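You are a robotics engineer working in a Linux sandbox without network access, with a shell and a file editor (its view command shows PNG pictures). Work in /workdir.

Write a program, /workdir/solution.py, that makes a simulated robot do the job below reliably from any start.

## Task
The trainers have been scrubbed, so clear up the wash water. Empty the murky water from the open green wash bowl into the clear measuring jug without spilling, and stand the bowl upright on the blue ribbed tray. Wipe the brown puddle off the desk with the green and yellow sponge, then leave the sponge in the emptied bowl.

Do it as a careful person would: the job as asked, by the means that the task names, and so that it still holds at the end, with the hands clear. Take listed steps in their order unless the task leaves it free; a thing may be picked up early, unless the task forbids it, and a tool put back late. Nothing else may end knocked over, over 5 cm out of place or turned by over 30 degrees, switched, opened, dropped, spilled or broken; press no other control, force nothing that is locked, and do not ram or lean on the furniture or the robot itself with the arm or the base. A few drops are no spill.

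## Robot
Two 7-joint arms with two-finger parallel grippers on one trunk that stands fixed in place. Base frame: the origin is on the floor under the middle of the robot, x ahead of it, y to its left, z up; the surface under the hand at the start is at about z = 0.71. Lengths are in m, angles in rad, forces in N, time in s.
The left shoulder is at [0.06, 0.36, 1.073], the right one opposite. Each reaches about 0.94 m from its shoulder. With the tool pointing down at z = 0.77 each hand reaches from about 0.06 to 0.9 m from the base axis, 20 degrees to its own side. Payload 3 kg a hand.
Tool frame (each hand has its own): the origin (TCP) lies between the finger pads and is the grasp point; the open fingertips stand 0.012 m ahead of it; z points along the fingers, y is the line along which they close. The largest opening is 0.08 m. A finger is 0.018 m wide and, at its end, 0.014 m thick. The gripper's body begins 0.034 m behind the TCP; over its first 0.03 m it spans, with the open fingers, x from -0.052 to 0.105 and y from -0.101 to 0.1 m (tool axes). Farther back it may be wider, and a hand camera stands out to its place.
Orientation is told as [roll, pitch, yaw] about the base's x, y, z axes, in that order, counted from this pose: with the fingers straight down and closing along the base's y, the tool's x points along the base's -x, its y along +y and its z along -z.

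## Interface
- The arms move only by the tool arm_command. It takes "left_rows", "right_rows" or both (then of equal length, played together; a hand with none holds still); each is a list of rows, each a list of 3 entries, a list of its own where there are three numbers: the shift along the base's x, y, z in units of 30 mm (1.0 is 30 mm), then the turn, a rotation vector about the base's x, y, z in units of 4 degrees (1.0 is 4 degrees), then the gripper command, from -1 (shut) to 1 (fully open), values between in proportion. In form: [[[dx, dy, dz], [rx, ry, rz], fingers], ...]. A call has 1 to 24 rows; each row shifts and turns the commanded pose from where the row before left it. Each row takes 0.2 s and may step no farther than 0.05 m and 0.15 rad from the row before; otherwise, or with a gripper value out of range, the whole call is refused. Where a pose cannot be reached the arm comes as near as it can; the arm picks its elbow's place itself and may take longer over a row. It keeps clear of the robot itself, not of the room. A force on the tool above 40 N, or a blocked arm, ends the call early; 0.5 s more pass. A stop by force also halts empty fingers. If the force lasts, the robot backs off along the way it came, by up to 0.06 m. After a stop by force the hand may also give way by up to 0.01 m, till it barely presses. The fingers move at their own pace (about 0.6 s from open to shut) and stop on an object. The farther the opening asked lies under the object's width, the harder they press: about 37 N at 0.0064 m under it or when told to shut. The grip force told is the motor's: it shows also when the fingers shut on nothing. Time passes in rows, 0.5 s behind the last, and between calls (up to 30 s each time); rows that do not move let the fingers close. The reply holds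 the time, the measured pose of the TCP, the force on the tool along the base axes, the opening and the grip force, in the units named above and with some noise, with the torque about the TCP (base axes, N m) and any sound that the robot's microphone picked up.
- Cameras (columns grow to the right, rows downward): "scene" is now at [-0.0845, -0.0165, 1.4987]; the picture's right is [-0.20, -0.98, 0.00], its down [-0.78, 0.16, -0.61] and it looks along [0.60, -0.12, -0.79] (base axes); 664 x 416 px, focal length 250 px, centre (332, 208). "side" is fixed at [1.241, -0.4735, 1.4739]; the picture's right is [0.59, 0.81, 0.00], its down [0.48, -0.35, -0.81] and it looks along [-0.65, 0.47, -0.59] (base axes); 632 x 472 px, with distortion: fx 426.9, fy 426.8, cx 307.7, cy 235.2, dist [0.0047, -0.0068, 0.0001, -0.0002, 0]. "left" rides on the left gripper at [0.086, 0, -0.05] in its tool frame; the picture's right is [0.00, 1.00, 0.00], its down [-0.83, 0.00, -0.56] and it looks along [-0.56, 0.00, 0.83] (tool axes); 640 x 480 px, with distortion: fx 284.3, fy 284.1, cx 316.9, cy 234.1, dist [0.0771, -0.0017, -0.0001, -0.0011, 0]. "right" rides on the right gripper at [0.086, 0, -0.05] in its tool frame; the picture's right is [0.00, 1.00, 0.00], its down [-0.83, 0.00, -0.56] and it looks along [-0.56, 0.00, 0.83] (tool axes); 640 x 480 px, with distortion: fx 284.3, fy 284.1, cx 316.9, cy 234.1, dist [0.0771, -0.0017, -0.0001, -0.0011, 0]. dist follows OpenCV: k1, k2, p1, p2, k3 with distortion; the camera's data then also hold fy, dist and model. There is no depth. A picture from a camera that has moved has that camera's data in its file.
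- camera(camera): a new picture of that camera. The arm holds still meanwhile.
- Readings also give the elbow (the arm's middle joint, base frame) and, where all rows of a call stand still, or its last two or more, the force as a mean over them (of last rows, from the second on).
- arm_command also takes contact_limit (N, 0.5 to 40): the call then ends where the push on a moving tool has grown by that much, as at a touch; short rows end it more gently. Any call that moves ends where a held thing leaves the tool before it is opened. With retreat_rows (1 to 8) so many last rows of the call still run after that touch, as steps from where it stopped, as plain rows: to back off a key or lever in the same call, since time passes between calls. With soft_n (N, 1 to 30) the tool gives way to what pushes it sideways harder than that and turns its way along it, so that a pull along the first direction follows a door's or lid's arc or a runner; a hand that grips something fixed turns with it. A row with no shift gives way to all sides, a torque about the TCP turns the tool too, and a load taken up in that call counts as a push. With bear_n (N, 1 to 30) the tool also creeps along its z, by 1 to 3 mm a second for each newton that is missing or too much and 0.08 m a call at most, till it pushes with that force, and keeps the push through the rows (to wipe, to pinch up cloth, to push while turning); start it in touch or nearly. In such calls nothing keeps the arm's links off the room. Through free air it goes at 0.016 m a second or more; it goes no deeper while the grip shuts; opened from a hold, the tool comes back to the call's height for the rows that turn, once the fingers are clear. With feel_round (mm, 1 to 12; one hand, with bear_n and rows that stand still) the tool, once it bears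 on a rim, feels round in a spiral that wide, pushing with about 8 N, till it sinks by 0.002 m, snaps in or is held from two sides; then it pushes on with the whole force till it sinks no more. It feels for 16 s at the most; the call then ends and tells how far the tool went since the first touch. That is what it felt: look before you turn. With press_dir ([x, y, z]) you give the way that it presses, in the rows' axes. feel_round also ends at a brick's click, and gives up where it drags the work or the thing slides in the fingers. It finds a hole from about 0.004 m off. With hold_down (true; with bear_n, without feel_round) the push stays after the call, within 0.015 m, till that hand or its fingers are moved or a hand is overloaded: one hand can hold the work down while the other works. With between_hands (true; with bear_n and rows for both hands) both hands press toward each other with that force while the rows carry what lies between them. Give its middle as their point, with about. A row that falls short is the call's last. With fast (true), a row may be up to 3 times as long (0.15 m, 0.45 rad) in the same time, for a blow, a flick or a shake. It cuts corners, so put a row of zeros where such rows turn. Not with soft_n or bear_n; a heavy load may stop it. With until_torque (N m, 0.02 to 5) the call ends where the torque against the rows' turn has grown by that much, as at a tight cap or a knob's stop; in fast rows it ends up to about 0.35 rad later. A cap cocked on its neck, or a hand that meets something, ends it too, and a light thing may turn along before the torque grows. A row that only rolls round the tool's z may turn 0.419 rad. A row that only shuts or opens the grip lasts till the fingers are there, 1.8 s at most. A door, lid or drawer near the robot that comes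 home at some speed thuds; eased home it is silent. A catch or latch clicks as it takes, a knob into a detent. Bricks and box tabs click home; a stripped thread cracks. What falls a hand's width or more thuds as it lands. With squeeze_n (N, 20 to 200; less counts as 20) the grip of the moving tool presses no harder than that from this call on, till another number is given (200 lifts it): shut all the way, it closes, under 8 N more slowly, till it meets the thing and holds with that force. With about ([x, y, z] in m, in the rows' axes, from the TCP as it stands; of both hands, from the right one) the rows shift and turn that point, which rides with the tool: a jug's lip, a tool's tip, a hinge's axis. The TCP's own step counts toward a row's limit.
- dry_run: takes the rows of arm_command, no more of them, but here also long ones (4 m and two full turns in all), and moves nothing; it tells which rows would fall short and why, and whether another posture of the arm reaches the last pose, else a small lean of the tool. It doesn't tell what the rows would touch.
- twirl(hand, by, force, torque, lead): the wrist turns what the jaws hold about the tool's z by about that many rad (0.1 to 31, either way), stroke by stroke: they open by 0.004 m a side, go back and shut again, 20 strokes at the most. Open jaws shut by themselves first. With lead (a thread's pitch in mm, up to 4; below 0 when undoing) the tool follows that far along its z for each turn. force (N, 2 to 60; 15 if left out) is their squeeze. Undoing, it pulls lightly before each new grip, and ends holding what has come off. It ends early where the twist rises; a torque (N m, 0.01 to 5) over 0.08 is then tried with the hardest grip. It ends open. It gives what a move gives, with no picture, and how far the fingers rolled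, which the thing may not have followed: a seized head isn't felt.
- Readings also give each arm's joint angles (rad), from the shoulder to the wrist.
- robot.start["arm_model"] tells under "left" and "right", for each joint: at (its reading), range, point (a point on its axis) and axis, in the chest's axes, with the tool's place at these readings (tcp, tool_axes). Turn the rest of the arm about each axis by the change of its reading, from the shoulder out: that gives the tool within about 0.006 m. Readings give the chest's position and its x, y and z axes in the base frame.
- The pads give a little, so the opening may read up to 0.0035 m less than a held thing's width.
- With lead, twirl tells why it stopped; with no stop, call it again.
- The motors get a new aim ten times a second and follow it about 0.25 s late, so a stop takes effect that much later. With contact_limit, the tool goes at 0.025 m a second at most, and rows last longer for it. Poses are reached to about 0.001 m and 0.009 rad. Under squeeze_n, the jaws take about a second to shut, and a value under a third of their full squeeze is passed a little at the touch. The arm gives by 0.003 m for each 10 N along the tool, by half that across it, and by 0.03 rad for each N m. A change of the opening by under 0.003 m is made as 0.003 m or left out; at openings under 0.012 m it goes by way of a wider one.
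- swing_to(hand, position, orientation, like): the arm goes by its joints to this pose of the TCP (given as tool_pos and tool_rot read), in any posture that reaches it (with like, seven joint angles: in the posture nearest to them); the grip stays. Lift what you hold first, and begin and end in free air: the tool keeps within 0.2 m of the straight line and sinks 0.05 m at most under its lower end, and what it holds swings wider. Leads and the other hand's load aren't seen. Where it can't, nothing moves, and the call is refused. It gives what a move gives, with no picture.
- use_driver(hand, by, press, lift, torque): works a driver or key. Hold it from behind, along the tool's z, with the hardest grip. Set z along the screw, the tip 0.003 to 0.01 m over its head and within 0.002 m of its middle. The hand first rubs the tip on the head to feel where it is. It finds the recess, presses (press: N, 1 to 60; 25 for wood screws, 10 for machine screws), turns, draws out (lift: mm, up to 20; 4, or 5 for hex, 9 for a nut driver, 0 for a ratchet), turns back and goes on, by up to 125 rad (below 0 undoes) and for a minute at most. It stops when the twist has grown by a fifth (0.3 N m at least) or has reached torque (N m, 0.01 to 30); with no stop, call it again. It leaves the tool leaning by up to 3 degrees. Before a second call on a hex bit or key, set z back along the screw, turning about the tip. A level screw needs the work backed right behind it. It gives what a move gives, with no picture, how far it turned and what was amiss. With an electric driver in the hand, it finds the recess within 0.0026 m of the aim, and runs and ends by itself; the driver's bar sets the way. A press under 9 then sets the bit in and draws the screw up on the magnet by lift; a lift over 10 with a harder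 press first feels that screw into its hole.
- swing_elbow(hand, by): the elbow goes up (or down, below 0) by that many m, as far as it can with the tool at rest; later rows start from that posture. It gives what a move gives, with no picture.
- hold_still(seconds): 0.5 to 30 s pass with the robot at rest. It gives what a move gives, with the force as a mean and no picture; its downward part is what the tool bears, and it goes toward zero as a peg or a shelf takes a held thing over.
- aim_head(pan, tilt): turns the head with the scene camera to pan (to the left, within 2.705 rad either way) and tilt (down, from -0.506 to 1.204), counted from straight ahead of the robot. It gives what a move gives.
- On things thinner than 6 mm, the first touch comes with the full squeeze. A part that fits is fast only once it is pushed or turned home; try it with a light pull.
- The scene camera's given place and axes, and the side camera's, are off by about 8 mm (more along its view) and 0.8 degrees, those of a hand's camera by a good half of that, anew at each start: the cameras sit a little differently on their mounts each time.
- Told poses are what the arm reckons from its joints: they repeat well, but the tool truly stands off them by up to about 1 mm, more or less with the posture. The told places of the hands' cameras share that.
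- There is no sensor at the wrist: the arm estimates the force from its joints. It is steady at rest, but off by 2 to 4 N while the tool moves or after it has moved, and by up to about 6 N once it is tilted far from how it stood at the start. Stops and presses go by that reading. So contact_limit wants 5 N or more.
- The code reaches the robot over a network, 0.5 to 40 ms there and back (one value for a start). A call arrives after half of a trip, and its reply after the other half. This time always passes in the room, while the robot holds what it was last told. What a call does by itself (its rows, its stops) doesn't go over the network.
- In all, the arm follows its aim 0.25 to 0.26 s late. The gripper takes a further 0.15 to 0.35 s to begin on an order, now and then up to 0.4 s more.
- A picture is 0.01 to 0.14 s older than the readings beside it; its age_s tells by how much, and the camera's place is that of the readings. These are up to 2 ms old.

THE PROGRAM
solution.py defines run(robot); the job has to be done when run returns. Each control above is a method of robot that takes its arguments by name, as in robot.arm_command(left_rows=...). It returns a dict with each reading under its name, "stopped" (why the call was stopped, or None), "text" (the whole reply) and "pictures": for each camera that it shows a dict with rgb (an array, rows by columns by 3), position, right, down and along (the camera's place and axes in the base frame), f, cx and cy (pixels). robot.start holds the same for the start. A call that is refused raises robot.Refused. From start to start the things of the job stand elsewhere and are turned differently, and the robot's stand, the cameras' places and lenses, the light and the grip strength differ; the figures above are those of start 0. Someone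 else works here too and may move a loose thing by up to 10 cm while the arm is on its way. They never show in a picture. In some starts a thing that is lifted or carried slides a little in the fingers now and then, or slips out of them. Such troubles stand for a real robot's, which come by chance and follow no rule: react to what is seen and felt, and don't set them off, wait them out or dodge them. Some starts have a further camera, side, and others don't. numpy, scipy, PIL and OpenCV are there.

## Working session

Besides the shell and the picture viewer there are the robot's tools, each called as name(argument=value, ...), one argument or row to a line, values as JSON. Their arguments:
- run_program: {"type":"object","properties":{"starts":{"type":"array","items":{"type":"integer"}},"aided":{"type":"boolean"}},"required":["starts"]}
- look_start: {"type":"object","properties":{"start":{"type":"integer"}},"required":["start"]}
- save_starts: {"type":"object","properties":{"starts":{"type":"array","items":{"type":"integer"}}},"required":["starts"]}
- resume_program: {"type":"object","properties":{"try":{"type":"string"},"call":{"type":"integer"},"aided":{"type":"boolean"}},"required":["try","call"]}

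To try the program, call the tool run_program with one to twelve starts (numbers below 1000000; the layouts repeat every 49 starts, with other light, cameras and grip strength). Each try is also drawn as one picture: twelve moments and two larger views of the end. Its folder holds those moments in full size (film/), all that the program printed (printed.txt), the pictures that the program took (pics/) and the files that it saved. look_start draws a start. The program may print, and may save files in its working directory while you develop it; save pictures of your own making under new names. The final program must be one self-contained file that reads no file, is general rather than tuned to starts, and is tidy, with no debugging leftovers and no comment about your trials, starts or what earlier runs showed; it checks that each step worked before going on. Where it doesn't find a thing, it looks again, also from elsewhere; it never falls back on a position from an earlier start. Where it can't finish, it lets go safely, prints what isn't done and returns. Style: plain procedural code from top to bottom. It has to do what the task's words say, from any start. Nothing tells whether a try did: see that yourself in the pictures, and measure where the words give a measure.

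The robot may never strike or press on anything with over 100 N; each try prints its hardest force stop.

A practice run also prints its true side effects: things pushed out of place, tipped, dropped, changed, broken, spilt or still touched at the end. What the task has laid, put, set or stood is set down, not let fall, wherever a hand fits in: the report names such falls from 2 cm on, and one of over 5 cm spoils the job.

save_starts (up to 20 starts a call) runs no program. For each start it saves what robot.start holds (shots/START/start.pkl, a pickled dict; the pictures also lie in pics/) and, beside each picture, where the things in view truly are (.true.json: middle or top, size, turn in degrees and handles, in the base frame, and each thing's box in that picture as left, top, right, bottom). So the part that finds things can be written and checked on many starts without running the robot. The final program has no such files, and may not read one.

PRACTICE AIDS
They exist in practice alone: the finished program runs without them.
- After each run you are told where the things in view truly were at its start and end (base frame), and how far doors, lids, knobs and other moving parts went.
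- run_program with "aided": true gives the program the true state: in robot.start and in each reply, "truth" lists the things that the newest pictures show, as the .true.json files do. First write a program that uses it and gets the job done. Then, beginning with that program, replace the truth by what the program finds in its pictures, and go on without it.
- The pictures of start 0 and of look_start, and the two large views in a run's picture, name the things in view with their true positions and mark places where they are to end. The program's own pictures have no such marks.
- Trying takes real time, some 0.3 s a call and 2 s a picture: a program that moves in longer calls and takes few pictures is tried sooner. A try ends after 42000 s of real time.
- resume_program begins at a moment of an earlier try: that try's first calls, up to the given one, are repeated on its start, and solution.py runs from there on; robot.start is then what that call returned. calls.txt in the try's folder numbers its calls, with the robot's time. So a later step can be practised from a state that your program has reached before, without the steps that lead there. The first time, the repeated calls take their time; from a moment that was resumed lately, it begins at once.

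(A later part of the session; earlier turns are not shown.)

View /workdir/runs/024_start120/film.png

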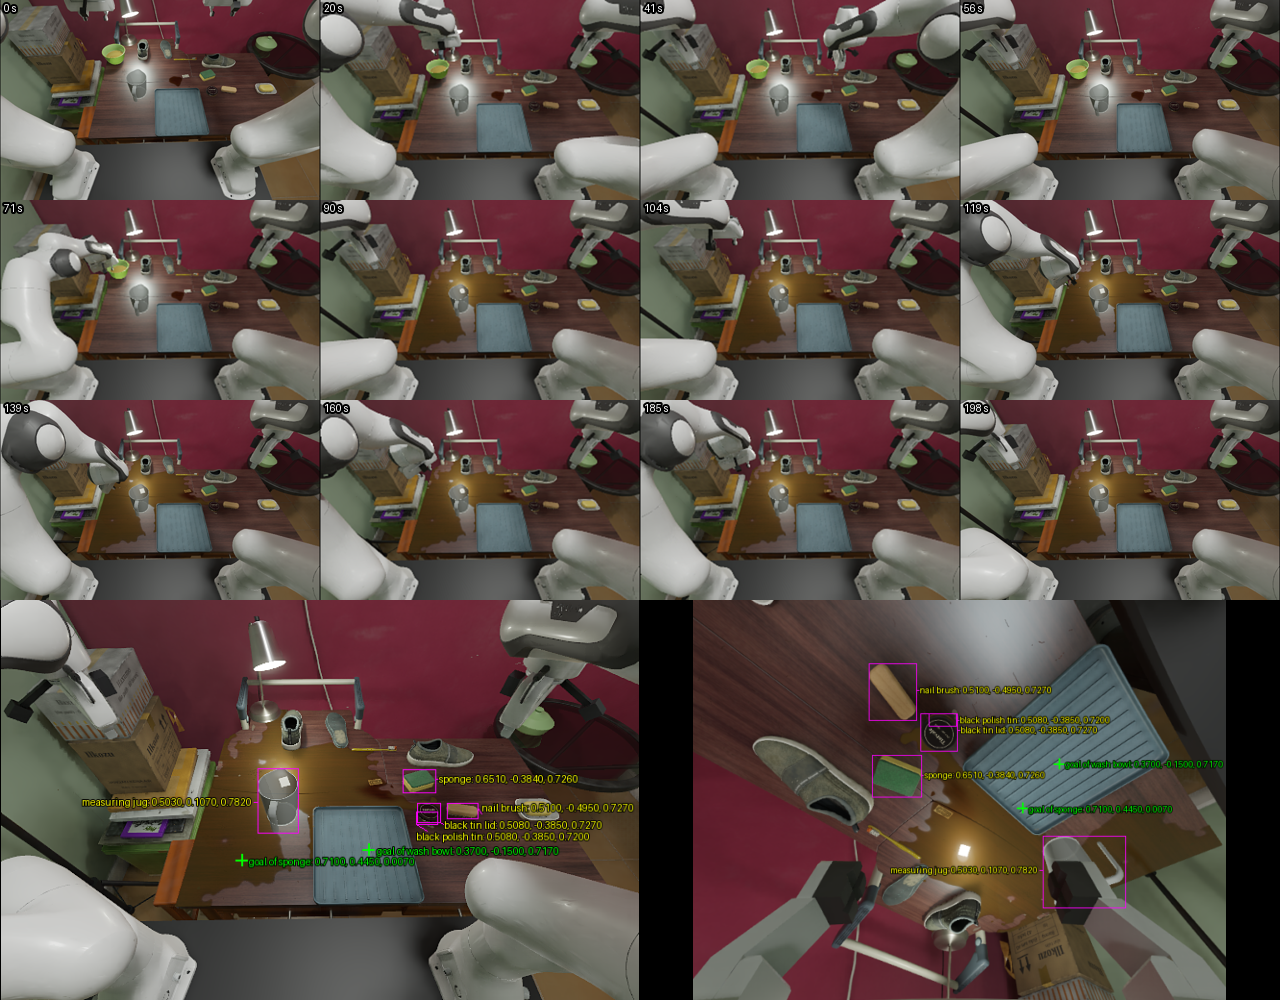

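```bash
cd /workdir && cat src/00_head.py src/10_camera.py src/20_find.py
```

```text
"""Pour the wash bowl into the jug, stand it on the tray, wipe up the puddle, put the sponge in the bowl."""
import cv2
import numpy as np
from scipy import ndimage
from scipy.optimize import least_squares
from scipy.spatial.transform import Rotation

DESK = 0.71
DESK_AREA = (0.22, 1.08, -0.7, 0.55)            # x and y limits of the search for things
WIPING_AREA = (0.25, 0.95, -0.65, 0.35)

BOWL_RADIUS, BOWL_HEIGHT, BOWL_FLARE = 0.0825, 0.089, 13.0
BOWL_WALL = np.array([[0.0825, 0.0], [0.0805, 0.004], [0.074, 0.035],      # radius, depth under the rim
                      [0.069, 0.058], [0.063, 0.075], [0.052, 0.089]])
JUG_RADIUS, JUG_FOOT, JUG_HEIGHT, JUG_HANDLE = 0.0575, 0.049, 0.145, 0.107
TRAY_SIZE, TRAY_FLOOR, TRAY_EDGE = (0.30, 0.33), 0.007, 0.018
SPONGE_SIZE = (0.09, 0.06, 0.032)

UP = np.array([0.0, 0.0, 1.0])
FINGERS_DOWN = np.diag([-1.0, 1.0, -1.0])


class GiveUp(Exception):
    """A step cannot be done."""


class Slipped(Exception):
    """What a hand held is gone from its fingers."""


def turn(axis, degrees):
    return Rotation.from_euler(axis, degrees, degrees=True).as_matrix()


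def pose(position, rotation=np.eye(3)):
    """A pose as a 4 by 4 matrix; stacks of positions and rotations give a stack."""
    matrix = np.zeros(np.shape(position)[:-1] + (4, 4))
    matrix[..., :3, :3], matrix[..., :3, 3], matrix[..., 3, 3] = rotation, position, 1
    return matrix


def placed(frame, points):
    return points @ np.swapaxes(frame[..., :3, :3], -1, -2) + frame[..., None, :3, 3]


def step_between(start, end):
    """The shift and the rotation vector that lead from one pose to another."""
    rotation = end[..., :3, :3] @ np.swapaxes(start[..., :3, :3], -1, -2)
    return end[..., :3, 3] - start[..., :3, 3], Rotation.from_matrix(rotation).as_rotvec()


def between(start, end, share):
    shift, twist = step_between(start, end)
    return pose(start[..., :3, 3] + share * shift, Rotation.from_rotvec(share * twist).as_matrix() @ start[..., :3, :3])


def heading(degrees):
    angle = np.radians(degrees)
    return np.stack([np.cos(angle), np.sin(angle), 0 * angle], -1)


def at_height(xy, z):
    return np.array([xy[0], xy[1], z])


def apart(a, b):
    return float(np.hypot(a[0] - b[0], a[1] - b[1]))


# ---------------------------------------------------------------- camera geometry

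HAND_CAMERA = np.array([0.086, 0, -0.05])                                       # in the tool's frame
HAND_CAMERA_AXES = np.array([[0, -0.83, -0.56], [1, 0, 0], [0, -0.56, 0.83]])


def make_view(picture, error, in_front=()):
    """A picture with its camera's pose, corrected by the mount's error (shift, turn; camera axes).

    in_front lists the corners, in the tool's frame, of bodies that block a hand camera's sight."""
    axes = np.column_stack([picture["right"], picture["down"], picture["along"]])
    lens = np.array([[picture["f"], 0, picture["cx"]],
                     [0, picture.get("fy", picture["f"]), picture["cy"]], [0, 0, 1.0]])
    view = {"rgb": np.ascontiguousarray(picture["rgb"], np.uint8), "lens": lens,
            "dist": np.array(picture.get("dist", np.zeros(5)), float),
            "position": np.array(picture["position"], float), "axes": Rotation.from_matrix(axes).as_matrix()}
    view["clear"] = np.full(view["rgb"].shape[:2], 255, np.uint8)
    for corners in in_front:
        pixels = project(dict(view, position=HAND_CAMERA, axes=HAND_CAMERA_AXES), corners)
        cv2.fillConvexPoly(view["clear"], cv2.convexHull(pixels.astype(np.int32)), 0)
    return corrected(view, error)


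def corrected(view, error):
    return dict(view, position=view["position"] + view["axes"] @ error[:3],
                axes=view["axes"] @ Rotation.from_rotvec(error[3:]).as_matrix())


def finger_corners(opening):
    return [[[x, side * (opening / 2 + y), z] for x in (-0.015, 0.014)
             for y, z in ((-0.005, 0.017), (0.019, 0.017), (0.002, -0.045), (0.038, -0.045))] for side in (-1, 1)]


def project(view, points):
    """Pixels of base-frame points; far off the picture for those that the camera doesn't face."""
    seen = (np.asarray(points, float) - view["position"]) @ view["axes"]
    depth = np.maximum(seen[..., 2], 1e-6)
    x, y = np.clip(seen[..., 0] / depth, -3, 3), np.clip(seen[..., 1] / depth, -3, 3)
    k1, k2, p1, p2, k3 = view["dist"]
    r2 = np.minimum(x * x + y * y, 4.0)
    scale = 1 + r2 * (k1 + r2 * (k2 + r2 * k3))
    u = x * scale + 2 * p1 * x * y + p2 * (r2 + 2 * x * x)
    v = y * scale + 2 * p2 * x * y + p1 * (r2 + 2 * y * y)
    pixels = np.stack([u, v], -1) * np.diag(view["lens"])[:2] + view["lens"][:2, 2]
    return np.where(seen[..., 2:] > 0.01, pixels, -1e4)


def grid(area, step):
    """The x and y of a map's cells; rows run along x and columns along y."""
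    return np.stack(np.meshgrid(np.arange(area[0], area[1], step), np.arange(area[2], area[3], step),
                                indexing="ij"), -1)


def around(xy, reach):
    return xy[0] - reach, xy[0] + reach, xy[1] - reach, xy[1] + reach


def widened(area, by):
    return area[0] - by, area[1] + by, area[2] - by, area[3] + by


def overhead(view, cells, z):
    """The picture laid onto the level plane at z, and which of the cells it shows."""
    pixels = project(view, np.dstack([cells, np.full(cells.shape[:2], z)])).astype(np.float32)
    rgb = cv2.remap(view["rgb"], pixels, None, cv2.INTER_LINEAR, borderMode=cv2.BORDER_REPLICATE)
    return rgb.astype(np.float32), cv2.remap(view["clear"], pixels, None, cv2.INTER_LINEAR) > 250


def blur(image, sigma):
    return cv2.GaussianBlur(np.asarray(image, np.float32), (0, 0), sigma)


def disc(radius):
    return cv2.getStructuringElement(cv2.MORPH_ELLIPSE, (2 * radius + 1, 2 * radius + 1))


def shrink(mask, radius):
    return cv2.erode(mask.astype(np.uint8), disc(radius)) > 0


def grow(mask, radius):
    return cv2.dilate(mask.astype(np.uint8), disc(radius)) > 0


def tints(rgb):
    """Redness (red over green) and blueness (blue over green), which don't change with brightness."""
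    level = np.log(np.asarray(rgb, np.float32) + 6)
    return level[..., 0] - level[..., 1], level[..., 2] - level[..., 1]


def peak_offset(before, at, after):
    return 0.5 * (before - after) / min(before - 2 * at + after, -1e-9)


def shared_marks(first, second, cells):
    """Marks on the desk that two views both show: where each view puts them."""
    maps, usable = [], True
    for view in (first, second):
        rgb, shown = overhead(view, cells, DESK)
        grey = np.log(rgb.mean(2) + 10)
        maps.append(blur(grey, 1.0) - blur(grey, 5))
        usable = usable & shrink(shown, 22) & shrink(tints(blur(rgb, 3))[0] > -0.05, 8)
    patch, reach = 14, 12
    usable[:patch + reach] = usable[-patch - reach:] = False
    usable[:, :patch + reach] = usable[:, -patch - reach:] = False
    corners = cv2.goodFeaturesToTrack(maps[0], 200, 0.002, 10, mask=usable.astype(np.uint8), blockSize=9)
    step, pairs = cells[1, 0, 0] - cells[0, 0, 0], []
    for j, i in ([] if corners is None else corners[:, 0].astype(int)):
        wide = patch + reach
        match = cv2.matchTemplate(maps[1][i - wide:i + wide + 1, j - wide:j + wide + 1],
                                  maps[0][i - patch:i + patch + 1, j - patch:j + patch + 1], cv2.TM_CCOEFF_NORMED)
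        a, b = np.unravel_index(match.argmax(), match.shape)
        if match[a, b] > 0.6 and 0 < a < 2 * reach and 0 < b < 2 * reach:
            shift = np.array([a + peak_offset(*match[a - 1:a + 2, b]), b + peak_offset(*match[a, b - 1:b + 2])])
            pairs.append([cells[i, j], cells[i, j] + (shift - reach) * step])
    return np.reshape(pairs, (-1, 2, 2))


def mount_error(views, area):
    """How a hand's camera sits on its mount: the error that makes its views of the desk agree."""
    cells, sightings = grid(area, 0.0015), []
    for index, first in enumerate(views):
        for second in views[index + 1:]:
            marks = shared_marks(first, second, cells)
            marks = np.dstack([marks, np.full(marks.shape[:2], DESK)])
            sightings.append([(view, (marks[:, k] - view["position"]) @ view["axes"])
                              for k, view in enumerate((first, second))])

    def on_desk(view, rays, error):
        view = corrected(view, error)
        rays = rays @ view["axes"].T
        return view["position"][:2] + rays[:, :2] * (DESK - view["position"][2]) / rays[:, 2:]

    def misfit(scaled):
        error = scaled * spread
        gaps = np.concatenate([on_desk(*a, error) - on_desk(*b, error) for a, b in sightings]) / 0.001
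        size = np.maximum((gaps ** 2).sum(1, keepdims=True), 1e-9)
        return np.concatenate([(gaps * np.sqrt(tolerance ** 2 * np.log1p(size / tolerance ** 2) / size)).ravel(), scaled])

    spread, scaled = np.repeat([0.004, 0.008], 3), np.zeros(6)
    for tolerance in (5.0, 2.0, 1.0):
        scaled = least_squares(misfit, scaled).x
    return scaled * spread


def aligned(view, other):
    """The view, turned a little so that it agrees with the other about the marks on the desk."""
    marks = shared_marks(view, other, grid(around(view["position"], 0.4), 0.0015))
    if len(marks) < 10:
        return view
    rays = np.dstack([marks, np.full(marks.shape[:2], DESK)]) - view["position"]
    rays, weights = rays / np.linalg.norm(rays, axis=2, keepdims=True), None
    for _ in range(10):
        rotation = Rotation.align_vectors(rays[:, 1], rays[:, 0], weights)[0]
        weights = 1 / (1 + ((rotation.apply(rays[:, 0]) - rays[:, 1]) ** 2).sum(1) / 0.001 ** 2)
    return dict(view, axes=rotation.as_matrix() @ view["axes"])


def stereo_points(first, second):
    """Base-frame points from two views taken side by side."""
    second = aligned(second, first)
    if (second["position"] - first["position"]) @ first["axes"][:, 0] < 0:
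        first, second = second, first
    base = np.linalg.norm(second["position"] - first["position"])
    right = (second["position"] - first["position"]) / base
    down = np.cross(first["axes"][:, 2], right)
    down /= np.linalg.norm(down)
    axes = np.column_stack([right, down, np.cross(right, down)])
    reach, (height, width) = 96, np.add(first["clear"].shape, (160, 60))
    lens = first["lens"] + [[0, 0, reach + 30], [0, 0, 80], [0, 0, 0]]
    greys, clear = [], []
    for view in (first, second):
        maps = cv2.initUndistortRectifyMap(view["lens"], view["dist"], axes.T @ view["axes"], lens,
                                           (int(width + reach), int(height)), cv2.CV_32FC1)
        grey = cv2.remap(blur(np.sqrt(view["rgb"].mean(2)) * 16, 0.8), *maps, cv2.INTER_LINEAR)
        greys.append(np.clip(grey, 0, 255).astype(np.uint8))
        clear.append(shrink(cv2.remap(view["clear"], *maps, cv2.INTER_LINEAR) > 250, 4))
    matcher = cv2.StereoSGBM_create(0, reach, 7, P1=300, P2=2400, disp12MaxDiff=1, uniquenessRatio=15,
                                    speckleWindowSize=120, speckleRange=1, mode=cv2.STEREO_SGBM_MODE_HH)
    disparity = matcher.compute(*greys) / 16.0
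    edges = blur(np.abs(cv2.Sobel(greys[0], cv2.CV_32F, 1, 0)), 1.5)
    v, u = np.nonzero((disparity > 8) & clear[0] & (edges > 12))
    there = np.maximum(u - disparity[v, u], 0).astype(int)
    alike = clear[1][v, there] & (np.abs(greys[0][v, u] - greys[1][v, there].astype(float)) < 16)
    v, u = v[alike], u[alike]
    rays = np.column_stack([u, v, np.ones(len(u))]) @ np.linalg.inv(lens).T
    return first["position"] + (rays * (lens[0, 0] * base / disparity[v, u])[:, None]) @ axes.T



# ---------------------------------------------------------------- finding things

def ramp(value, zero, one):
    return np.clip((value - zero) / (one - zero), 0, 1)


def bowl_colour(redness, blueness):
    return ramp(blueness, -0.12, -0.26) * ramp(redness - 0.5 * blueness, 0.75, 0.6)


def jug_colour(redness, blueness):
    return ramp(np.abs(redness + 0.03), 0.17, 0.09) * ramp(np.abs(blueness + 0.05), 0.2, 0.11)


def tray_colour(redness, blueness):
    return ramp(blueness - redness, 0.04, 0.14) * ramp(redness, 0.0, -0.07)


def sponge_green(redness, blueness):
    return ramp(redness, -0.1, -0.25) * ramp(blueness, -0.08, -0.2) * ramp(redness - blueness, 0.3, 0.15)


def sponge_yellow(redness, blueness):
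    return ramp(blueness, -0.3, -0.45) * ramp(np.abs(redness - 0.12), 0.22, 0.14)


def spread_over(image, kernel):
    return cv2.filter2D(np.asarray(image, np.float32), -1, np.asarray(kernel, np.float32),
                        borderType=cv2.BORDER_CONSTANT)


def summit(score, cells, area):
    """The place of a map's highest score within the area, and that score."""
    within = ((cells >= area[::2]) & (cells <= area[1::2])).all(2)
    i, j = np.unravel_index(np.where(within, score, -np.inf).argmax(), score.shape)
    shift = np.clip([peak_offset(*score[i - 1:i + 2, j]), peak_offset(*score[i, j - 1:j + 2])], -1, 1)
    return cells[i, j] + shift * (cells[1, 1] - cells[0, 0]), float(score[i, j])


def ring_scores(views, cells, z, radius, colour):
    """For each cell, how well a level ring about it follows edges and encloses the colour."""
    step = cells[1, 0, 0] - cells[0, 0, 0]
    reach = int(radius / step) + 4
    offsets = (np.mgrid[-reach:reach + 1, -reach:reach + 1] * step).T @ [1j, 1]
    ring = np.exp(-0.5 * ((np.abs(offsets) - radius) / step) ** 2)
    ring, inside = ring / ring.sum(), (np.abs(offsets) < radius) / (np.abs(offsets) < radius).sum()
    across = ring * np.exp(2j * np.angle(offsets))
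    total, weight = 0.0, 0.0
    for view in views:
        rgb, shown = overhead(view, cells, z)
        along_x, along_y = np.gradient(blur(np.log(rgb + 20), 0.8), axis=(0, 1))
        edges = ((along_x + 1j * along_y) ** 2).sum(2)
        edges *= shrink(shown, 2) / (np.abs(edges) + 0.04 ** 2)
        fit = spread_over(edges.real, across.real) + spread_over(edges.imag, across.imag)
        if colour:
            fit *= spread_over(colour(*tints(blur(rgb, 1))) * shown, inside) / (spread_over(shown, inside) + 1e-3)
        total, weight = total + fit, weight + spread_over(shown, ring)
    return total / np.maximum(weight, 0.6 * np.sqrt(len(views)))


def find_rim(views, area, z, radius, colour):
    """The middle of a round vessel's rim, and how sure that is."""
    cells = grid(widened(area, radius), 0.003)
    place, score = summit(ring_scores(views, cells, z, radius, colour), cells, area)
    cells = grid(around(place, radius + 0.012), 0.0015)
    return summit(ring_scores(views, cells, z, radius, None), cells, around(place, 0.008))[0], score


def best_oblong(views, area, step, z, size, colour, angles):
    cells = grid(widened(area, 0.9 * max(size)), step)
    total, weight = 0.0, 0.0
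    for view in views:
        rgb, shown = overhead(view, cells, z)
        total, weight = total + (2 * colour(*tints(blur(rgb, 1))) - 1) * shown, weight + shown
    evidence = total / np.maximum(weight, 1)
    border = 0.2 * min(size)
    reach = int((np.hypot(*size) / 2 + 1.5 * border) / step)
    offsets = (np.mgrid[-reach:reach + 1, -reach:reach + 1] * step).T @ [1j, 1]
    found = []
    for angle in angles:
        turned = offsets * np.exp(-1j * np.radians(angle))
        beyond = np.maximum(np.abs(turned.real) - size[0] / 2, np.abs(turned.imag) - size[1] / 2)
        inside = ramp(beyond, step / 2, -step / 2)
        outside = ramp(beyond, border + step / 2, border - step / 2) - inside
        score = spread_over(evidence, inside / inside.sum() - outside / outside.sum()) / 2
        found.append((*summit(score, cells, area), angle))
    return max(found, key=lambda entry: entry[1])


def find_oblong(views, area, z, size, colour):
    """The middle of an oblong of this colour, how sure that is, and the heading of its first side."""
    step = np.sqrt(min(size)) / 60
    place, _, angle = best_oblong(views, area, step, z, size, colour, np.arange(-90, 90, 10))
    return best_oblong(views, around(place, 3 * step), step / 3, z, size, colour, angle + np.arange(-8, 9, 2))


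def find(name, views, area, floor=DESK):
    """A thing's place, and its heading if it is oblong; None where the views don't show it."""
    if name == "bowl":
        place, score = find_rim(views, area, floor + BOWL_HEIGHT, BOWL_RADIUS - 0.001, bowl_colour)
        return {"at": place} if score > 0.3 else None
    if name == "jug":
        place, score = find_rim(views, area, floor + JUG_HEIGHT, JUG_RADIUS, jug_colour)
        return {"at": place} if score > 0.25 else None
    height, size, colour = {"tray": (TRAY_EDGE, TRAY_SIZE, tray_colour),
                            "sponge": (SPONGE_SIZE[2], SPONGE_SIZE[:2], sponge_green),
                            "upturned sponge": (SPONGE_SIZE[2], SPONGE_SIZE[:2], sponge_yellow)}[name]
    place, score, angle = find_oblong(views, area, floor + height, size, colour)
    return {"at": place, "heading": float(angle)} if score > 0.45 else None


def brown_patches(views, area):
    """Where most views show brown liquid, darker than the desk round it: an array of places for each patch."""
    cells, brown, dark, seen = grid(area, 0.0015), 0, 0, 0
    for view in views:
        rgb, shown = overhead(view, cells, DESK)
        redness, blueness = tints(blur(rgb, 1.0))
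        brown = brown + (shown & (redness > 0.3) & (blueness < -0.4))
        dark = dark + (shown & (rgb.mean(2) < cv2.blur(rgb.mean(2), (101, 101))))
        seen = seen + shown
    labels, count = ndimage.label(grow(shrink(brown > 0.5 * seen, 1), 1))
    patches = [labels == label for label in range(1, count + 1)]
    return sorted((cells[patch] for patch in patches if dark[patch].sum() > 0.5 * seen[patch].sum()),
                  key=len, reverse=True)
```

```bash
cd /workdir && cat src/30_plan.py src/40_move.py
```

```text
# ---------------------------------------------------------------- planning

def box_points(low, high, spacing=0.018):
    """Points all over the faces of a box."""
    sides = [np.linspace(a, b, int(np.ceil((b - a) / spacing)) + 1) for a, b in zip(low, high)]
    points = np.stack(np.meshgrid(*sides), -1).reshape(-1, 3)
    return points[(np.isclose(points, low) | np.isclose(points, high)).any(1)]


def round_points(rings, count=28):
    """Points on level rings about the z axis, each given as (radius, z)."""
    return np.concatenate([radius * heading(np.arange(count) * 360 / count) + z * UP for radius, z in rings])


HAND_POINTS = np.concatenate([
    box_points((-0.021, -0.1, -0.1), (0.021, 0.1, -0.034), 0.025),             # body
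    box_points((-0.031, -0.07, -0.1), (0.031, 0.07, -0.042), 0.035),
    box_points((0.05, -0.028, -0.085), (0.105, 0.028, -0.034), 0.028),         # camera
    box_points((-0.052, -0.02, -0.1), (-0.05, 0.02, -0.045), 0.04),
    [[x, y, z] for x in (-0.009, 0.009) for y in (-0.052, 0.052) for z in (0.012, -0.012)],
    round_points([(0.05, -0.125), (0.06, -0.16), (0.06, -0.2), (0.055, -0.25)], 10)])
BOWL_POINTS = round_points([(radius, -depth) for radius, depth in BOWL_WALL[[0, 2, 4, 5]]], 20)
NO_POINTS = np.zeros((0, 3))
LINK_RADIUS = 0.07
ROOM_CORNER, ROOM_CELL, ROOM_SHAPE = np.array([0.1, -0.9, DESK]), 0.01, (120, 180, 80)


def arm_shape(job, hand, joints):
    """For rows of joint angles: the tool's pose, and a point on each joint's axis and that axis."""
    model, chest = job["robot"].start["arm_model"][hand], np.array(job["now"]["chest position"])
    moved, points, axes = pose(np.zeros((len(joints), 3))), [], []
    for k in range(7):
        points.append(moved[:, :3, :3] @ (chest + model["point"][k]) + moved[:, :3, 3])
        axes.append(moved[:, :3, :3] @ np.array(model["axis"][k]))
        rotation = Rotation.from_rotvec(axes[k] * (joints[:, k:k + 1] - model["at"][k])).as_matrix()
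        moved = pose(points[k] - np.einsum("nij,nj->ni", rotation, points[k]), rotation) @ moved
    tool = moved @ pose(chest + model["tcp"], np.transpose(model["tool_axes"]))
    return tool, np.stack(points, 1), np.stack(axes, 1)


def reach(job, hand, joints, goals):
    """The least turns of the joints that bring the tool to the goals; whether they do; the forearm's line."""
    for remaining in (3, 2, 1, 0):
        tool, points, axes = arm_shape(job, hand, joints)
        miss = np.concatenate(step_between(tool, goals), 1)
        if remaining:
            effect = np.concatenate([np.cross(axes, tool[:, None, :3, 3] - points), axes], 2)
            weights = np.linalg.solve(np.swapaxes(effect, 1, 2) @ effect + 1e-4 * np.eye(6), miss[..., None])
            joints = joints + (effect @ weights)[..., 0]
    forearm = np.stack([points[:, 3] + share * (points[:, 4] - points[:, 3]) for share in np.linspace(0, 1, 6)], 1)
    return joints, (np.abs(miss) < np.repeat([0.003, 0.02], 3)).all(1), forearm


def room_cells(points):
    cells = np.round((points - ROOM_CORNER) / ROOM_CELL).astype(int)
    return tuple(cells[((cells >= 0) & (cells < ROOM_SHAPE)).all(1)].T)


def solid_points(points):
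    """Thins stereo points to one a cell, leaving out the desk and specks."""
    counts = np.zeros(ROOM_SHAPE, int)
    np.add.at(counts, room_cells(points[points[:, 2] > DESK + 0.025]), 1)
    solid = counts >= 4
    labels, _ = ndimage.label(ndimage.binary_dilation(solid), np.ones((3, 3, 3)))
    solid &= np.bincount(labels[solid], minlength=labels.max() + 1)[labels] >= 8
    return np.argwhere(solid) * ROOM_CELL + ROOM_CORNER


def distance_field(points):
    free = np.ones(ROOM_SHAPE, bool)
    free[room_cells(points)] = False
    return ndimage.distance_transform_edt(free).astype(np.float32) * ROOM_CELL


def distances(field, points):
    cells = np.moveaxis((points - ROOM_CORNER) / ROOM_CELL, -1, 0)
    return ndimage.map_coordinates(field, cells, order=1, mode="nearest")


def way_from_here(job, hand):
    return [{"poses": [tool_pose(job, hand)], "joints": np.array(job["now"][hand + "_joint angles"]), "cost": 0.0}]


def extend(job, hand, field, ways, options, load=NO_POINTS, keep=60):
    """Carries each way on by each option, a (cost, poses) that options(way) lists; keeps the best.

    Long turns of the joints, joints near their limits and nearness to obstacles add to the cost."""
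    pairs = [(dict(way, choice=choice), *option) for way in ways for choice, option in enumerate(options(way))]
    if not pairs:
        return []
    keys = np.array([[way["poses"][-1], *poses] for way, _, poses in pairs])
    joints = np.array([way["joints"] for way, _, _ in pairs])
    costs = np.array([way["cost"] + cost for way, cost, _ in pairs])
    limits = np.array(job["robot"].start["arm_model"][hand]["range"])
    limits[3, 0] = 0.55                                                        # the elbow is straight there
    body = np.concatenate([HAND_POINTS, load])
    for leg in range(keys.shape[1] - 1):
        shift, twist = step_between(keys[:, leg], keys[:, leg + 1])
        count = int(max(np.linalg.norm(shift, axis=1).max() / 0.04, np.linalg.norm(twist, axis=1).max() / 0.25)) + 1
        for share in np.arange(1, count + 1) / count:
            alive = np.flatnonzero(np.isfinite(costs))
            if not len(alive):
                return []
            goals = between(keys[alive, leg], keys[alive, leg + 1], share)
            turned, reached, forearm = reach(job, hand, joints[alive], goals)
            points = placed(goals, body)
            room = np.minimum(distances(field, points).min(1), distances(field, forearm).min(1) - LINK_RADIUS)
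            room = np.minimum(room, points[..., 0].min(1) - 0.15)
            play = np.minimum(turned - limits[:, 0], limits[:, 1] - turned).min(1)
            costs[alive] += np.linalg.norm(turned - joints[alive], axis=1)
            costs[alive] += (12 * ramp(room, 0.045, 0.0) ** 3 + 6 * ramp(play, 0.45, 0.0) ** 2) / np.sqrt(count)
            costs[alive[~reached | (room < 0.007) | (play < 0.1)]] = np.inf
            joints[alive] = turned
    return [dict(pairs[k][0], poses=pairs[k][0]["poses"] + list(pairs[k][2]), joints=joints[k], cost=costs[k])
            for k in np.argsort(costs)[:keep] if np.isfinite(costs[k])]


# ---------------------------------------------------------------- moving and looking

BRISK, CAREFUL, STEADY = (0.04, 0.13), (0.025, 0.1), (0.016, 0.06)            # a row's longest shift and turn
OPEN, SHUT = 0.08, 0.0


def tool_pose(job, hand):
    rotation = Rotation.from_euler("xyz", job["now"][hand + "_tool_rot"]).as_matrix()
    return pose(job["now"][hand + "_tool_pos"], rotation @ FINGERS_DOWN)


def hand_at(position, yaw=0.0, pitch=0.0):
    return pose(position, turn("z", yaw) @ turn("y", pitch) @ FINGERS_DOWN)


def raised(frame, by):
    return pose(by * UP) @ frame


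def rows_through(job, hand, poses):
    poses = np.array([tool_pose(job, hand), *poses])
    shifts, twists = step_between(poses[:-1], poses[1:])
    return [[(shift / 0.03).tolist(), (np.degrees(twist) / 4).tolist(), job["opening"][hand] / 0.04 - 1]
            for shift, twist in zip(shifts, twists)]


def grips_something(job, hand):
    return job["now"][hand + "_grasp_force"] > 2 and job["now"][hand + "_grip_width"] > 0.0015


def play(job, hand, poses, **options):
    """One row for each pose; tells why the call was stopped, if it was. Goes on if a held thing only shifted."""
    for _ in range(5):
        job["now"] = job["robot"].arm_command(**{hand + "_rows": rows_through(job, hand, poses)}, **options)
        if hand in job["way back"] and not grips_something(job, hand):
            raise Slipped
        if "left the tool" not in (job["now"]["stopped"] or ""):
            break
        shifts, twists = step_between(tool_pose(job, hand)[None], np.array(poses))
        poses = poses[(np.linalg.norm(shifts, axis=1) + 0.3 * np.linalg.norm(twists, axis=1)).argmin():]
    return job["now"]["stopped"]


def glide(job, hand, goal, pace=BRISK):
    """Goes straight to a pose, setting off and stopping softly; tells why it was stopped, if it was."""
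    for _ in range(10):
        start = tool_pose(job, hand)
        shift, twist = step_between(start, goal)
        rows = np.pi / 2 * max(np.linalg.norm(shift) / pace[0], np.linalg.norm(twist) / pace[1])
        calls = int(rows / 24) + 1
        shares = 0.5 - 0.5 * np.cos(np.linspace(0, np.pi, max(int(rows / calls), 2) + 2)[1:])
        stopped = play(job, hand, [between(start, goal, share / calls) for share in shares])
        if stopped or calls == 1:
            return stopped
    return "out of reach"


def go(job, hand, goals, pace=BRISK):
    """Goes through free air from pose to pose, and makes sure of arriving."""
    for goal in goals:
        stopped = glide(job, hand, goal, pace)
        shift, twist = step_between(tool_pose(job, hand), goal)
        if stopped or np.linalg.norm(shift) > 0.015 or np.linalg.norm(twist) > 0.08:
            raise GiveUp(f"the {hand} hand did not get to its place ({stopped or 'out of reach'})")


def travel(job, hand, goal):
    """Goes to a pose high above the desk, turning the hand the long way round if the wrist needs that."""
    half = between(tool_pose(job, hand), goal, 0.5)
    detour = pose(half[:3, 3], turn("z", 180) @ half[:3, :3])
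    ways = extend(job, hand, np.ones(ROOM_SHAPE), way_from_here(job, hand),
                  lambda _: [(0, [half, goal]), (0, [detour, goal])])
    go(job, hand, [detour, goal] if ways and ways[0]["choice"] else [goal])


def creep(job, hand, goal):
    """Goes the last bit to a pose very slowly; tells whether a touch ended that early."""
    start = tool_pose(job, hand)
    count = int(np.linalg.norm(goal[:3, 3] - start[:3, 3]) / 0.002) + 1
    steps = [between(start, goal, share) for share in np.arange(1, count + 1) / count]
    return any(play(job, hand, steps[first:first + 24], contact_limit=6) for first in range(0, count, 24))


def set_fingers(job, hand, opening):
    job["opening"][hand] = opening
    play(job, hand, [tool_pose(job, hand)] * 5)


def release(job, hand, opening):
    job["way back"].pop(hand, None)
    set_fingers(job, hand, opening)


def look(job, camera, held=None):
    """A new view; held lists the corners of what that camera's hand holds."""
    in_front = [] if camera == "scene" else finger_corners(job["now"][camera + "_grip_width"])
    picture = job["robot"].camera(camera=camera)["pictures"][camera]
    return make_view(picture, job["mount"][camera], in_front + ([] if held is None else [held]))
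```

```bash
cd /workdir && cat src/50_survey.py src/70_sponge.py; cat dev.py; cat build.sh
```

```text
# ---------------------------------------------------------------- getting to know the desk

SIDE = {"left": 1, "right": -1}
THINGS = ("bowl", "jug", "tray", "sponge")
# x, y, z, yaw and pitch of the left hand, all well above what stands on the desk
STEREO_VIEWPOINTS = [(0.54, 0.32, 1.16, 0, -15), (0.56, 0.267, 1.18, 0, -15),
                     (0.49, 0.267, 1.14, 0, 14), (0.465, 0.32, 1.13, 0, 14)]
TURNED_VIEWPOINTS = [(0.55, 0.18, 1.0, 0, 0), (0.6, 0.22, 1.0, -90, 0), (0.65, 0.18, 1.04, -170, 0)]
LOOKOUTS = [(0.55, 0.3, 1.18, -90, 0), (0.62, 0.36, 1.1, -30, 0), (0.42, 0.3, 1.2, -20, 5), (0.62, 0.25, 1.15, 60, 0)]


def viewpoint(hand, x, y, z, yaw=0, pitch=0):
    """A pose of the left hand, or its mirror image for the right."""
    return hand_at([x, SIDE[hand] * y, z], SIDE[hand] * yaw, pitch)


def park(job, hand):
    travel(job, hand, viewpoint(hand, 0.42, 0.42, 1.15, -45))


def views_from(job, hand, viewpoints):
    views = []
    for place in viewpoints:
        travel(job, hand, viewpoint(hand, *place))
        views.append(look(job, hand))
    return views


def stereo_views(job, hand):
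    return views_from(job, hand, STEREO_VIEWPOINTS)


def note_clutter(job, hand, views):
    """Keeps what stands about as points, without the bowl and the sponge, and the heading of the jug's handle."""
    points = np.concatenate([stereo_points(*views[:2]), stereo_points(*views[2:4])])
    for name, radius, height in (("bowl", BOWL_RADIUS + 0.015, BOWL_HEIGHT + 0.03), ("sponge", 0.06, 0.05)):
        own = (np.linalg.norm(points[:, :2] - job[name]["at"], axis=1) < radius) & (points[:, 2] < DESK + height)
        points = points[~own]
    points = job["clutter"][hand] = solid_points(points)
    offsets = (points[np.abs(points[:, 2] - DESK - 0.125) < 0.03, :2] - job["jug"]["at"]) @ [1, 1j]
    angles = np.arange(0, 360, 5)
    turned = offsets[:, None] * np.exp(-1j * np.radians(angles))
    counts = ((np.abs(turned.real - 0.095) < 0.018) & (np.abs(turned.imag) < 0.014)).sum(0)
    rival = np.roll(counts, -counts.argmax())[9:-8].max()
    if counts.max() >= max(6, 2 * rival):
        job["jug"].setdefault("heading", angles[counts.argmax()])


def obstacles(job, hand, more=NO_POINTS, sunk=0.0):
    """How far each place is from the clutter (taken as lower by sunk than it looked), the jug and the other hand."""
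    levels = np.arange(0.02, JUG_HEIGHT + 0.006, 0.01)
    jug = round_points([(radius, z) for radius in np.arange(0.009, JUG_HANDLE + 0.003, 0.01) for z in levels], 72)
    if "heading" in job["jug"]:
        along, aside, _ = (jug @ turn("z", job["jug"]["heading"])).T
        jug = jug[(np.hypot(along, aside) < JUG_RADIUS + 0.003) | ((along > 0) & (np.abs(aside) < 0.015))]
    other = placed(tool_pose(job, "left" if hand == "right" else "right"), HAND_POINTS)
    jug += at_height(job["jug"]["at"], DESK)
    return distance_field(np.concatenate([job["clutter"][hand] - sunk * UP, jug, other, more]))


def on_tray(job, place, margin):
    return np.all(np.abs((place - job["tray"]["at"]) @ turn("z", job["tray"]["heading"])[:2, :2])
                  < np.array(TRAY_SIZE) / 2 - margin)


def floor_under(job, place):
    return DESK + TRAY_FLOOR * ("tray" in job and on_tray(job, place, 0.02))


def find_again(job, name, views):
    """Looks for a thing round its last place."""
    last = job[name]["at"]
    floor = DESK if name == "tray" else floor_under(job, last)
    found = find(name, views, around(last, 0.14), floor)
    if name == "sponge" and not found and job["sponge fell"]:
        return find("upturned sponge", views, around(last, 0.14), floor)
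    return found


def search(job, name, hand, views=()):
    """Finds a thing in the views, round its last place or anywhere; failing that, from other places."""
    for places in ([], LOOKOUTS[:2], LOOKOUTS[2:]):
        if places:
            views = views_from(job, hand, places)
            park(job, hand)
        found = views and (name in job and find_again(job, name, views) or find(name, views, DESK_AREA))
        if found:
            return found
    raise GiveUp(f"the {name} is not to be seen")


def seen_by_head(job, name):
    found = find_again(job, name, [look(job, "scene")])
    return found and dict(found, at=found["at"] + job["head offset"][name])


def note_place(job, name, found, tolerance):
    """Takes over a thing's new place if it differs from the last one; tells whether it does."""
    moved = apart(found["at"], job[name]["at"]) > tolerance
    if moved:
        job[name] = found
    return moved


def note_head_offsets(job):
    """Notes by how much the head's camera, which sits a little off, misplaces each thing."""
    view, offsets = look(job, "scene"), {}
    for name in THINGS:
        found = find(name, [view], around(job[name]["at"], 0.05))
        if found:
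            offsets[name] = job[name]["at"] - found["at"]
    usual = np.median(list(offsets.values()), 0) if offsets else np.zeros(2)
    job["head offset"] = {name: offsets[name] if name in offsets and apart(offsets[name], usual) < 0.018 else usual
                          for name in THINGS}


def search_puddle(job, views):
    for places in ([], LOOKOUTS[:2], LOOKOUTS[2:]):
        if places:
            views = views_from(job, "right", places)
            park(job, "right")
        patches = brown_patches(views, WIPING_AREA)
        if patches and len(patches[0]) > 200:
            return patches[0]
    raise GiveUp("the puddle is not to be seen")


def survey(job):
    """Lets each hand look the desk over, which also shows how its camera sits, and notes what is where."""
    job["now"] = job["robot"].aim_head(pan=0.0, tilt=0.88)
    park(job, "right")
    views = {}
    for hand in SIDE:
        views[hand] = stereo_views(job, hand) + views_from(job, hand, TURNED_VIEWPOINTS)
        park(job, hand)
        job["mount"][hand] = mount_error(views[hand][1:2] + views[hand][4:], (0.3, 0.95, -0.5, 0.4))
        views[hand] = [corrected(view, job["mount"][hand]) for view in views[hand]]
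    both = views["left"][1:] + views["right"][1:]
    for name in THINGS:
        job[name] = search(job, name, "right" if name == "sponge" else "left", both)
    job["puddle"] = search_puddle(job, both)
    for hand in SIDE:
        note_clutter(job, hand, views[hand])
    note_head_offsets(job)


def look_again(job, hand, names):
    """Renews the places of these things and the clutter, with an empty hand that ends parked."""
    job["opening"][hand] = OPEN
    views = stereo_views(job, hand)
    park(job, hand)
    for name in names:
        note_place(job, name, search(job, name, hand, views), 0.008 if name == "jug" else 0.0)
    note_clutter(job, hand, views)


# ---------------------------------------------------------------- the sponge

SPONGE_GRIP, SPONGE_SQUEEZED = 0.028, 0.04                 # the TCP's height over the sponge's foot; the opening
SPONGE_POINTS = box_points((-0.045, -0.03, -0.004), (0.045, 0.03, SPONGE_GRIP))
SPONGE_OUTLINE = box_points((-0.06, -0.042, -0.015), (0.062, 0.042, 0.042), 0.2)


def standing_bowl(job):
    return round_points([(radius, TRAY_FLOOR + BOWL_HEIGHT - depth) for radius, depth in BOWL_WALL], 50) \
        + at_height(job["bowl"]["at"], DESK)


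def ways_among_clutter(job, options, load=NO_POINTS):
    """Ways for the right hand; the heights of low things are rough, so they are eased if they leave none."""
    for sunk in (0.0, 0.01, 0.025, 0.05):
        ways = extend(job, "right", obstacles(job, "right", standing_bowl(job), sunk), way_from_here(job, "right"),
                      lambda _: options, load)
        if ways:
            break
    return ways


def ways_to_sponge(job):
    """Grips across the sponge's width; those off its middle, askew or leaning are for tight places."""
    at = job["sponge"]["at"]
    sponge = pose(at_height(at, floor_under(job, at) + SPONGE_GRIP), turn("z", job["sponge"]["heading"]))
    holds = [(150 * abs(along) + abs(askew) / 6 + abs(lean) / 3,
              sponge @ pose([along, 0, 0], turn("z", flip + askew) @ turn("x", lean) @ FINGERS_DOWN))
             for flip in (0, 180) for along in (0, -0.01, 0.01, -0.02, 0.02)
             for askew in (0, -12, 12) for lean in (0, -8, 8, -15, 15)]
    return ways_among_clutter(job, [(cost, [raised(hold, 0.2), raised(hold, 0.09), hold]) for cost, hold in holds])


def take_sponge(job):
    for _ in range(5):
        look_again(job, "right", ("sponge",))
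        ways = ways_to_sponge(job)
        if not ways:
            continue
        high, above, hold = ways[0]["poses"][1:]
        go(job, "right", [high, above])
        seen = find_again(job, "sponge", [look(job, "right")])
        if seen and apart(seen["at"], job["sponge"]["at"]) < 0.012:
            hold, job["sponge"] = pose(at_height(seen["at"] - job["sponge"]["at"], 0)) @ hold, seen
            go(job, "right", [raised(hold, 0.045)], CAREFUL)
            if not creep(job, "right", hold):
                set_fingers(job, "right", SPONGE_SQUEEZED)
                if grips_something(job, "right"):
                    job["way back"]["right"] = [hold, raised(hold, 0.2)]
                    go(job, "right", [raised(hold, 0.04)], CAREFUL)
                    return
                set_fingers(job, "right", OPEN)
        go(job, "right", [high], CAREFUL)
    raise GiveUp("the sponge could not be taken")


def strokes(job, patch, yaw, gap):
    """Places that take the sponge to and fro over a patch, a gap short of the tray; the share that they miss."""
    half, axes = np.array(SPONGE_SIZE[:2]) / 2, turn("z", yaw)[:2, :2]
    low, high = (patch @ axes).min(0), (patch @ axes).max(0)
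    corners = np.array([(0, 0), (0, 1), (0, -1), (1, -1), (1, 1), (0, 1), (0, -1), (-1, -1), (-1, 1), (0, 1), (0, 0)])
    corners = ((low + high) / 2 + corners * np.maximum((high - low) / 2 + 0.016 - half, [0.008, 0.028])) @ axes.T
    track = np.concatenate([corners[:1]] + [np.linspace(a, b, int(apart(a, b) / 0.01) + 2)[1:]
                                            for a, b in zip(corners, corners[1:])])
    tray_axes = turn("z", job["tray"]["heading"])[:2, :2]
    offsets = (track - job["tray"]["at"]) @ tray_axes
    overlap = np.array(TRAY_SIZE) / 2 + np.abs(tray_axes.T @ axes) @ half + gap - np.abs(offsets)
    least = overlap.min(1, keepdims=True)
    track += (np.sign(offsets) * (overlap == least) * np.maximum(least, 0)) @ tray_axes.T
    covered = (np.abs((patch[::3, None] - track) @ axes) < half - 0.007).all(2).any(1)
    return track, 1 - covered.mean()


def plan_wipe(job, patch, gap):
    """The way to the patch, no higher than need be, and the heading and track for wiping it."""
    tool, plans, options = tool_pose(job, "right"), [], []
    for yaw in job["tray"]["heading"] + np.arange(0, 360, 15):
        track, missed = strokes(job, patch, yaw, gap)
        outermost = track[(track @ heading(yaw + np.arange(45, 360, 90))[:, :2].T).argmax(0)]
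        lows = [hand_at(at_height(place, DESK + SPONGE_GRIP - 0.004), yaw) for place in (track[0], *outermost)]
        for height in (0.06, 0.13, 0.2):
            above = raised(lows[0], height)
            plans.append((yaw, track))
            options.append((150 * missed, [raised(tool, max(above[2, 3] - tool[2, 3], 0)), above, *lows]))
    ways = ways_among_clutter(job, options, SPONGE_POINTS)
    if not ways:
        raise GiveUp("there is no room to wipe")
    return ways[0]["poses"][1:4], *plans[ways[0]["choice"]]


def brown_remains(job, yaw):
    """What is left of the puddle, seen from above it, past the held sponge."""
    middle = job["puddle"].mean(0)
    go(job, "right", [raised(tool_pose(job, "right"), 0.1),
                      hand_at(at_height(middle, DESK + 0.24), yaw) @ pose([-0.035, 0, 0])], CAREFUL)
    reach = np.abs(job["puddle"] - middle).max() + 0.05
    return brown_patches([look(job, "right", SPONGE_OUTLINE)], around(middle, reach))


def wipe(job):
    patch = job["puddle"]
    for attempt in range(4):
        for name in ("jug", "tray"):
            note_place(job, name, seen_by_head(job, name) or job[name], 0.02)
        (*carry, low), yaw, track = plan_wipe(job, patch, 0.004 - 0.006 * attempt)
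        go(job, "right", [*carry, raised(low, 0.01)], CAREFUL)
        play(job, "right", [tool_pose(job, "right")] * 6, bear_n=6)
        for first in range(0, len(track), 24):
            level = tool_pose(job, "right")[2, 3]
            if play(job, "right", [hand_at(at_height(place, level), yaw) for place in track[first:first + 24]], bear_n=6):
                break
        remains = brown_remains(job, yaw)
        if not remains:
            return
        patch = np.concatenate(remains)
    print("Not done: some of the puddle may be left")


def sponge_is_in_bowl(job, views):
    area, floor = around(job["bowl"]["at"], 0.04), floor_under(job, job["bowl"]["at"]) + 0.008
    return any(find(name, views, area, floor) for name in ("sponge", "upturned sponge"))


def leave_sponge(job):
    """Lowers the sponge into the bowl till the hand's body is just above the rim, and lets go."""
    note_place(job, "bowl", seen_by_head(job, "bowl") or search(job, "bowl", "left"), 0.012)
    for _ in range(4):
        rim = at_height(job["bowl"]["at"], floor_under(job, job["bowl"]["at"]) + BOWL_HEIGHT)
        tool, lowest = tool_pose(job, "right"), [hand_at(rim - 0.03 * UP, yaw) for yaw in range(-90, 181, 15)]
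        rise = raised(tool, max(rim[2] + 0.08 - tool[2, 3], 0))
        ways = extend(job, "right", obstacles(job, "right"), way_from_here(job, "right"),
                      lambda _: [(0, [rise, raised(low, 0.11), low]) for low in lowest])
        if not ways:
            raise GiveUp("the bowl is out of the right hand's reach")
        _, _, above, low = ways[0]["poses"]
        go(job, "right", [rise, above], CAREFUL)
        if not note_place(job, "bowl", seen_by_head(job, "bowl") or job["bowl"], 0.012):
            break
    go(job, "right", [raised(low, 0.03)], CAREFUL)
    creep(job, "right", low)
    release(job, "right", 0.072)
    go(job, "right", [raised(low, 0.17)], CAREFUL)
    views = [look(job, "right")]
    park(job, "right")
    if not sponge_is_in_bowl(job, views) and not sponge_is_in_bowl(job, views_from(job, "right", LOOKOUTS[2:3])):
        raise GiveUp("the sponge is not to be seen in the bowl")



# ======== development hooks
import pickle as _pk, time as _tm
_LOG=[]; _VIEWS=[]; _JOB={}
def _log(*a): _LOG.append(' '.join(str(x) for x in a))
def _wrap(name,after):
    f=globals()[name]
    def g(*a,**k):
        t=_tm.time(); r=f(*a,**k); after(r,_tm.time()-t,*a,**k); return r
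    globals()[name]=g
np.set_printoptions(suppress=True,precision=4,linewidth=200)
def _look(job,camera,held=None):
    rep=job['robot'].camera(camera=camera); p=rep['pictures'][camera]
    v=make_view(p,job['mount'][camera],([] if camera=='scene' else finger_corners(job['now'][camera+'_grip_width']))+([] if held is None else [held]))
    import sys; who=sys._getframe(1).f_code.co_name
    _VIEWS.append({'cam':camera,'who':who,'pic':{k:x for k,x in p.items() if k!='rgb'},'mount':job['mount'][camera].copy(),'truth':rep.get('truth'),'now':{k:x for k,x in job['now'].items() if k not in('pictures','truth','text','arm_model')},'grip':job.get('meant grip'),'used':job.get('grip')})
    T={t['name']:t for t in rep.get('truth') or []}
    _log('LOOK',len(_VIEWS)-1,camera,who,job['now']['time'],*[f"| {n[-4:]} {T[n].get('centre',T[n].get('top'))} {T[n].get('tilt','')} {T[n].get('yaw','')}" for n in('wash bowl','measuring jug','drying tray','sponge') if n in T])
    return v
look=_look
def _p(r,t,job,hand,poses,**o):
    n=job['now']; _log('  play',hand,len(poses),o or '','t',n['time'],n[hand+'_tool_pos'],np.round(np.degrees(n[hand+'_tool_rot'])).tolist(),'F',n[hand+'_wrist_force'],'T',n[hand+'_torque'],'w',n[hand+'_grip_width'],n[hand+'_grasp_force'],'q',np.round(n[hand+'_joint angles'],2).tolist(),(r or '')[:70],n.get('sound') or '')
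_wrap('play',_p)
_wrap('find',lambda r,t,name,views,*a:_log(' find',name,len(views),r and {k:np.round(x,4).tolist() for k,x in r.items()}))
_wrap('extend',lambda r,t,job,hand,*a,**k:_log(' extend',len(r),'%.1fs'%t,*([round(r[0]['cost'],2),np.round(r[0]['joints'],2)] if r else [])))
_wrap('find_rim',lambda r,t,*a:_log('   rim score %.2f'%r[1]))
_wrap('find_oblong',lambda r,t,*a:_log('   oblong score %.2f'%r[1]))
_wrap('rim_in_fingers',lambda r,t,*a:_log(' rim_in_fingers slide %.0f roll %.1f'%(r[2,3]*1000,np.degrees(np.arcsin(r[0,2])))))
_wrap('water_share',lambda r,t,*a:_log(' water %.2f'%r))
_wrap('brown_patches',lambda r,t,*a:_log(' brown',[(len(p),p.mean(0).round(3).tolist()) for p in r[:4]]))
for _n in('survey','take_bowl','pour','stand_bowl','take_sponge','wipe','leave_sponge','recover','put_back','look_again'):
    def _mk(n):
        f=globals()[n]
        def g(job,*a,**k):
            _JOB['job']=job; _log('==',n,job['now']['time']); return f(job,*a,**k)
        globals()[n]=g
    _mk(_n)
_run=run
def run(robot):
    try: _run(robot)
    finally:
        open('log.txt','w').write('\n'.join(_LOG)+'\n')
        j=_JOB['job']
        _pk.dump({'views':_VIEWS,'job':{k:v for k,v in j.items() if k not in('robot','now')},'arm_model':robot.start.get('arm_model')},open('dev.pkl','wb'))
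#!/bin/bash
cd /workdir; cat src/*.py > solution.py; [ "$1" = dev ] && cat dev.py >> solution.py; python3 -c "import solution" && wc -l solution.py
```

```bash
cd /workdir && cat runs/024_start120/calls.txt | cut -c1-260 | sed -n 36,52p; echo; python3 - <<'E'
import glob,re
for name in ('bowl','jug'):
    sc={}
    for f in sorted(glob.glob('runs/02[0-4]_*/log.txt')):
        L=open(f).read().split('\n'); who=''
        for i,l in enumerate(L):
            if l.startswith('LOOK'): who=' '.join(l.split()[2:4])
            if l.startswith(' find '+name):
                s=float(L[i-1].split()[-1]); sc.setdefault((who,l.split()[2]),[]).append((s,f[5:-8]))
    for k,v in sc.items():
        v.sort(); print(name,k,len(v),v[:6],v[len(v)//2][0])
E
```

```text
36 63.7 s arm_command
37 65.0 s arm_command
38 65.0 s camera
39 65.0 s camera
40 66.2 s arm_command
41 71.3 s arm_command
42 73.6 s arm_command
43 73.6 s camera
44 74.7 s arm_command
45 76.4 s arm_command
46 78.3 s arm_command
47 80.0 s arm_command
48 83.4 s arm_command
49 83.4 s camera
50 84.5 s arm_command
51 84.5 s camera
52 86.5 s arm_command

bowl ('right views_from', '12') 22 [(0.69, '023_start130'), (0.72, '023_start106'), (0.74, '023_start124'), (0.75, '024_start133'), (0.75, '024_start135'), (0.76, '023_start125')] 0.78
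bowl ('scene note_head_offsets', '1') 22 [(0.59, '023_start106'), (0.6, '024_start135'), (0.63, '024_start116'), (0.64, '023_start116'), (0.64, '023_start124'), (0.65, '024_start137')] 0.73
bowl ('left take_bowl', '1') 28 [(0.17, '024_start120'), (0.19, '024_start120'), (0.22, '024_start120'), (0.23, '024_start120'), (0.24, '024_start120'), (0.53, '023_start124')] 0.67
bowl ('left stand_bowl', '1') 21 [(0.56, '024_start131'), (0.57, '023_start106'), (0.58, '023_start124'), (0.58, '023_start128'), (0.59, '023_start125'), (0.6, '024_start136')] 0.63
bowl ('scene seen_by_head', '1') 38 [(0.14, '023_start125'), (0.24, '024_start136'), (0.26, '024_start62'), (0.27, '023_start130'), (0.27, '024_start131'), (0.29, '023_start106')] 0.71
bowl ('left views_from', '4') 7 [(0.3, '024_start120'), (0.31, '024_start120'), (0.31, '024_start120'), (0.31, '024_start120'), (0.31, '024_start120'), (0.32, '024_start120')] 0.31
jug ('right views_from', '12') 22 [(0.31, '024_start136'), (0.46, '023_start126'), (0.46, '023_start127'), (0.46, '024_start134'), (0.53, '024_start137'), (0.55, '023_start120')] 0.56
jug ('scene note_head_offsets', '1') 22 [(0.41, '023_start116'), (0.43, '024_start62'), (0.47, '024_start116'), (0.48, '024_start135'), (0.5, '023_start125'), (0.5, '024_start131')] 0.55
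jug ('scene seen_by_head', '1') 96 [(0.31, '024_start62'), (0.31, '024_start62'), (0.32, '024_start62'), (0.34, '024_start62'), (0.41, '023_start116'), (0.42, '023_start131')] 0.53
jug ('left views_from', '4') 7 [(0.54, '024_start120'), (0.55, '024_start120'), (0.55, '024_start120'), (0.55, '024_start120'), (0.55, '024_start120'), (0.56, '024_start120')] 0.55
```

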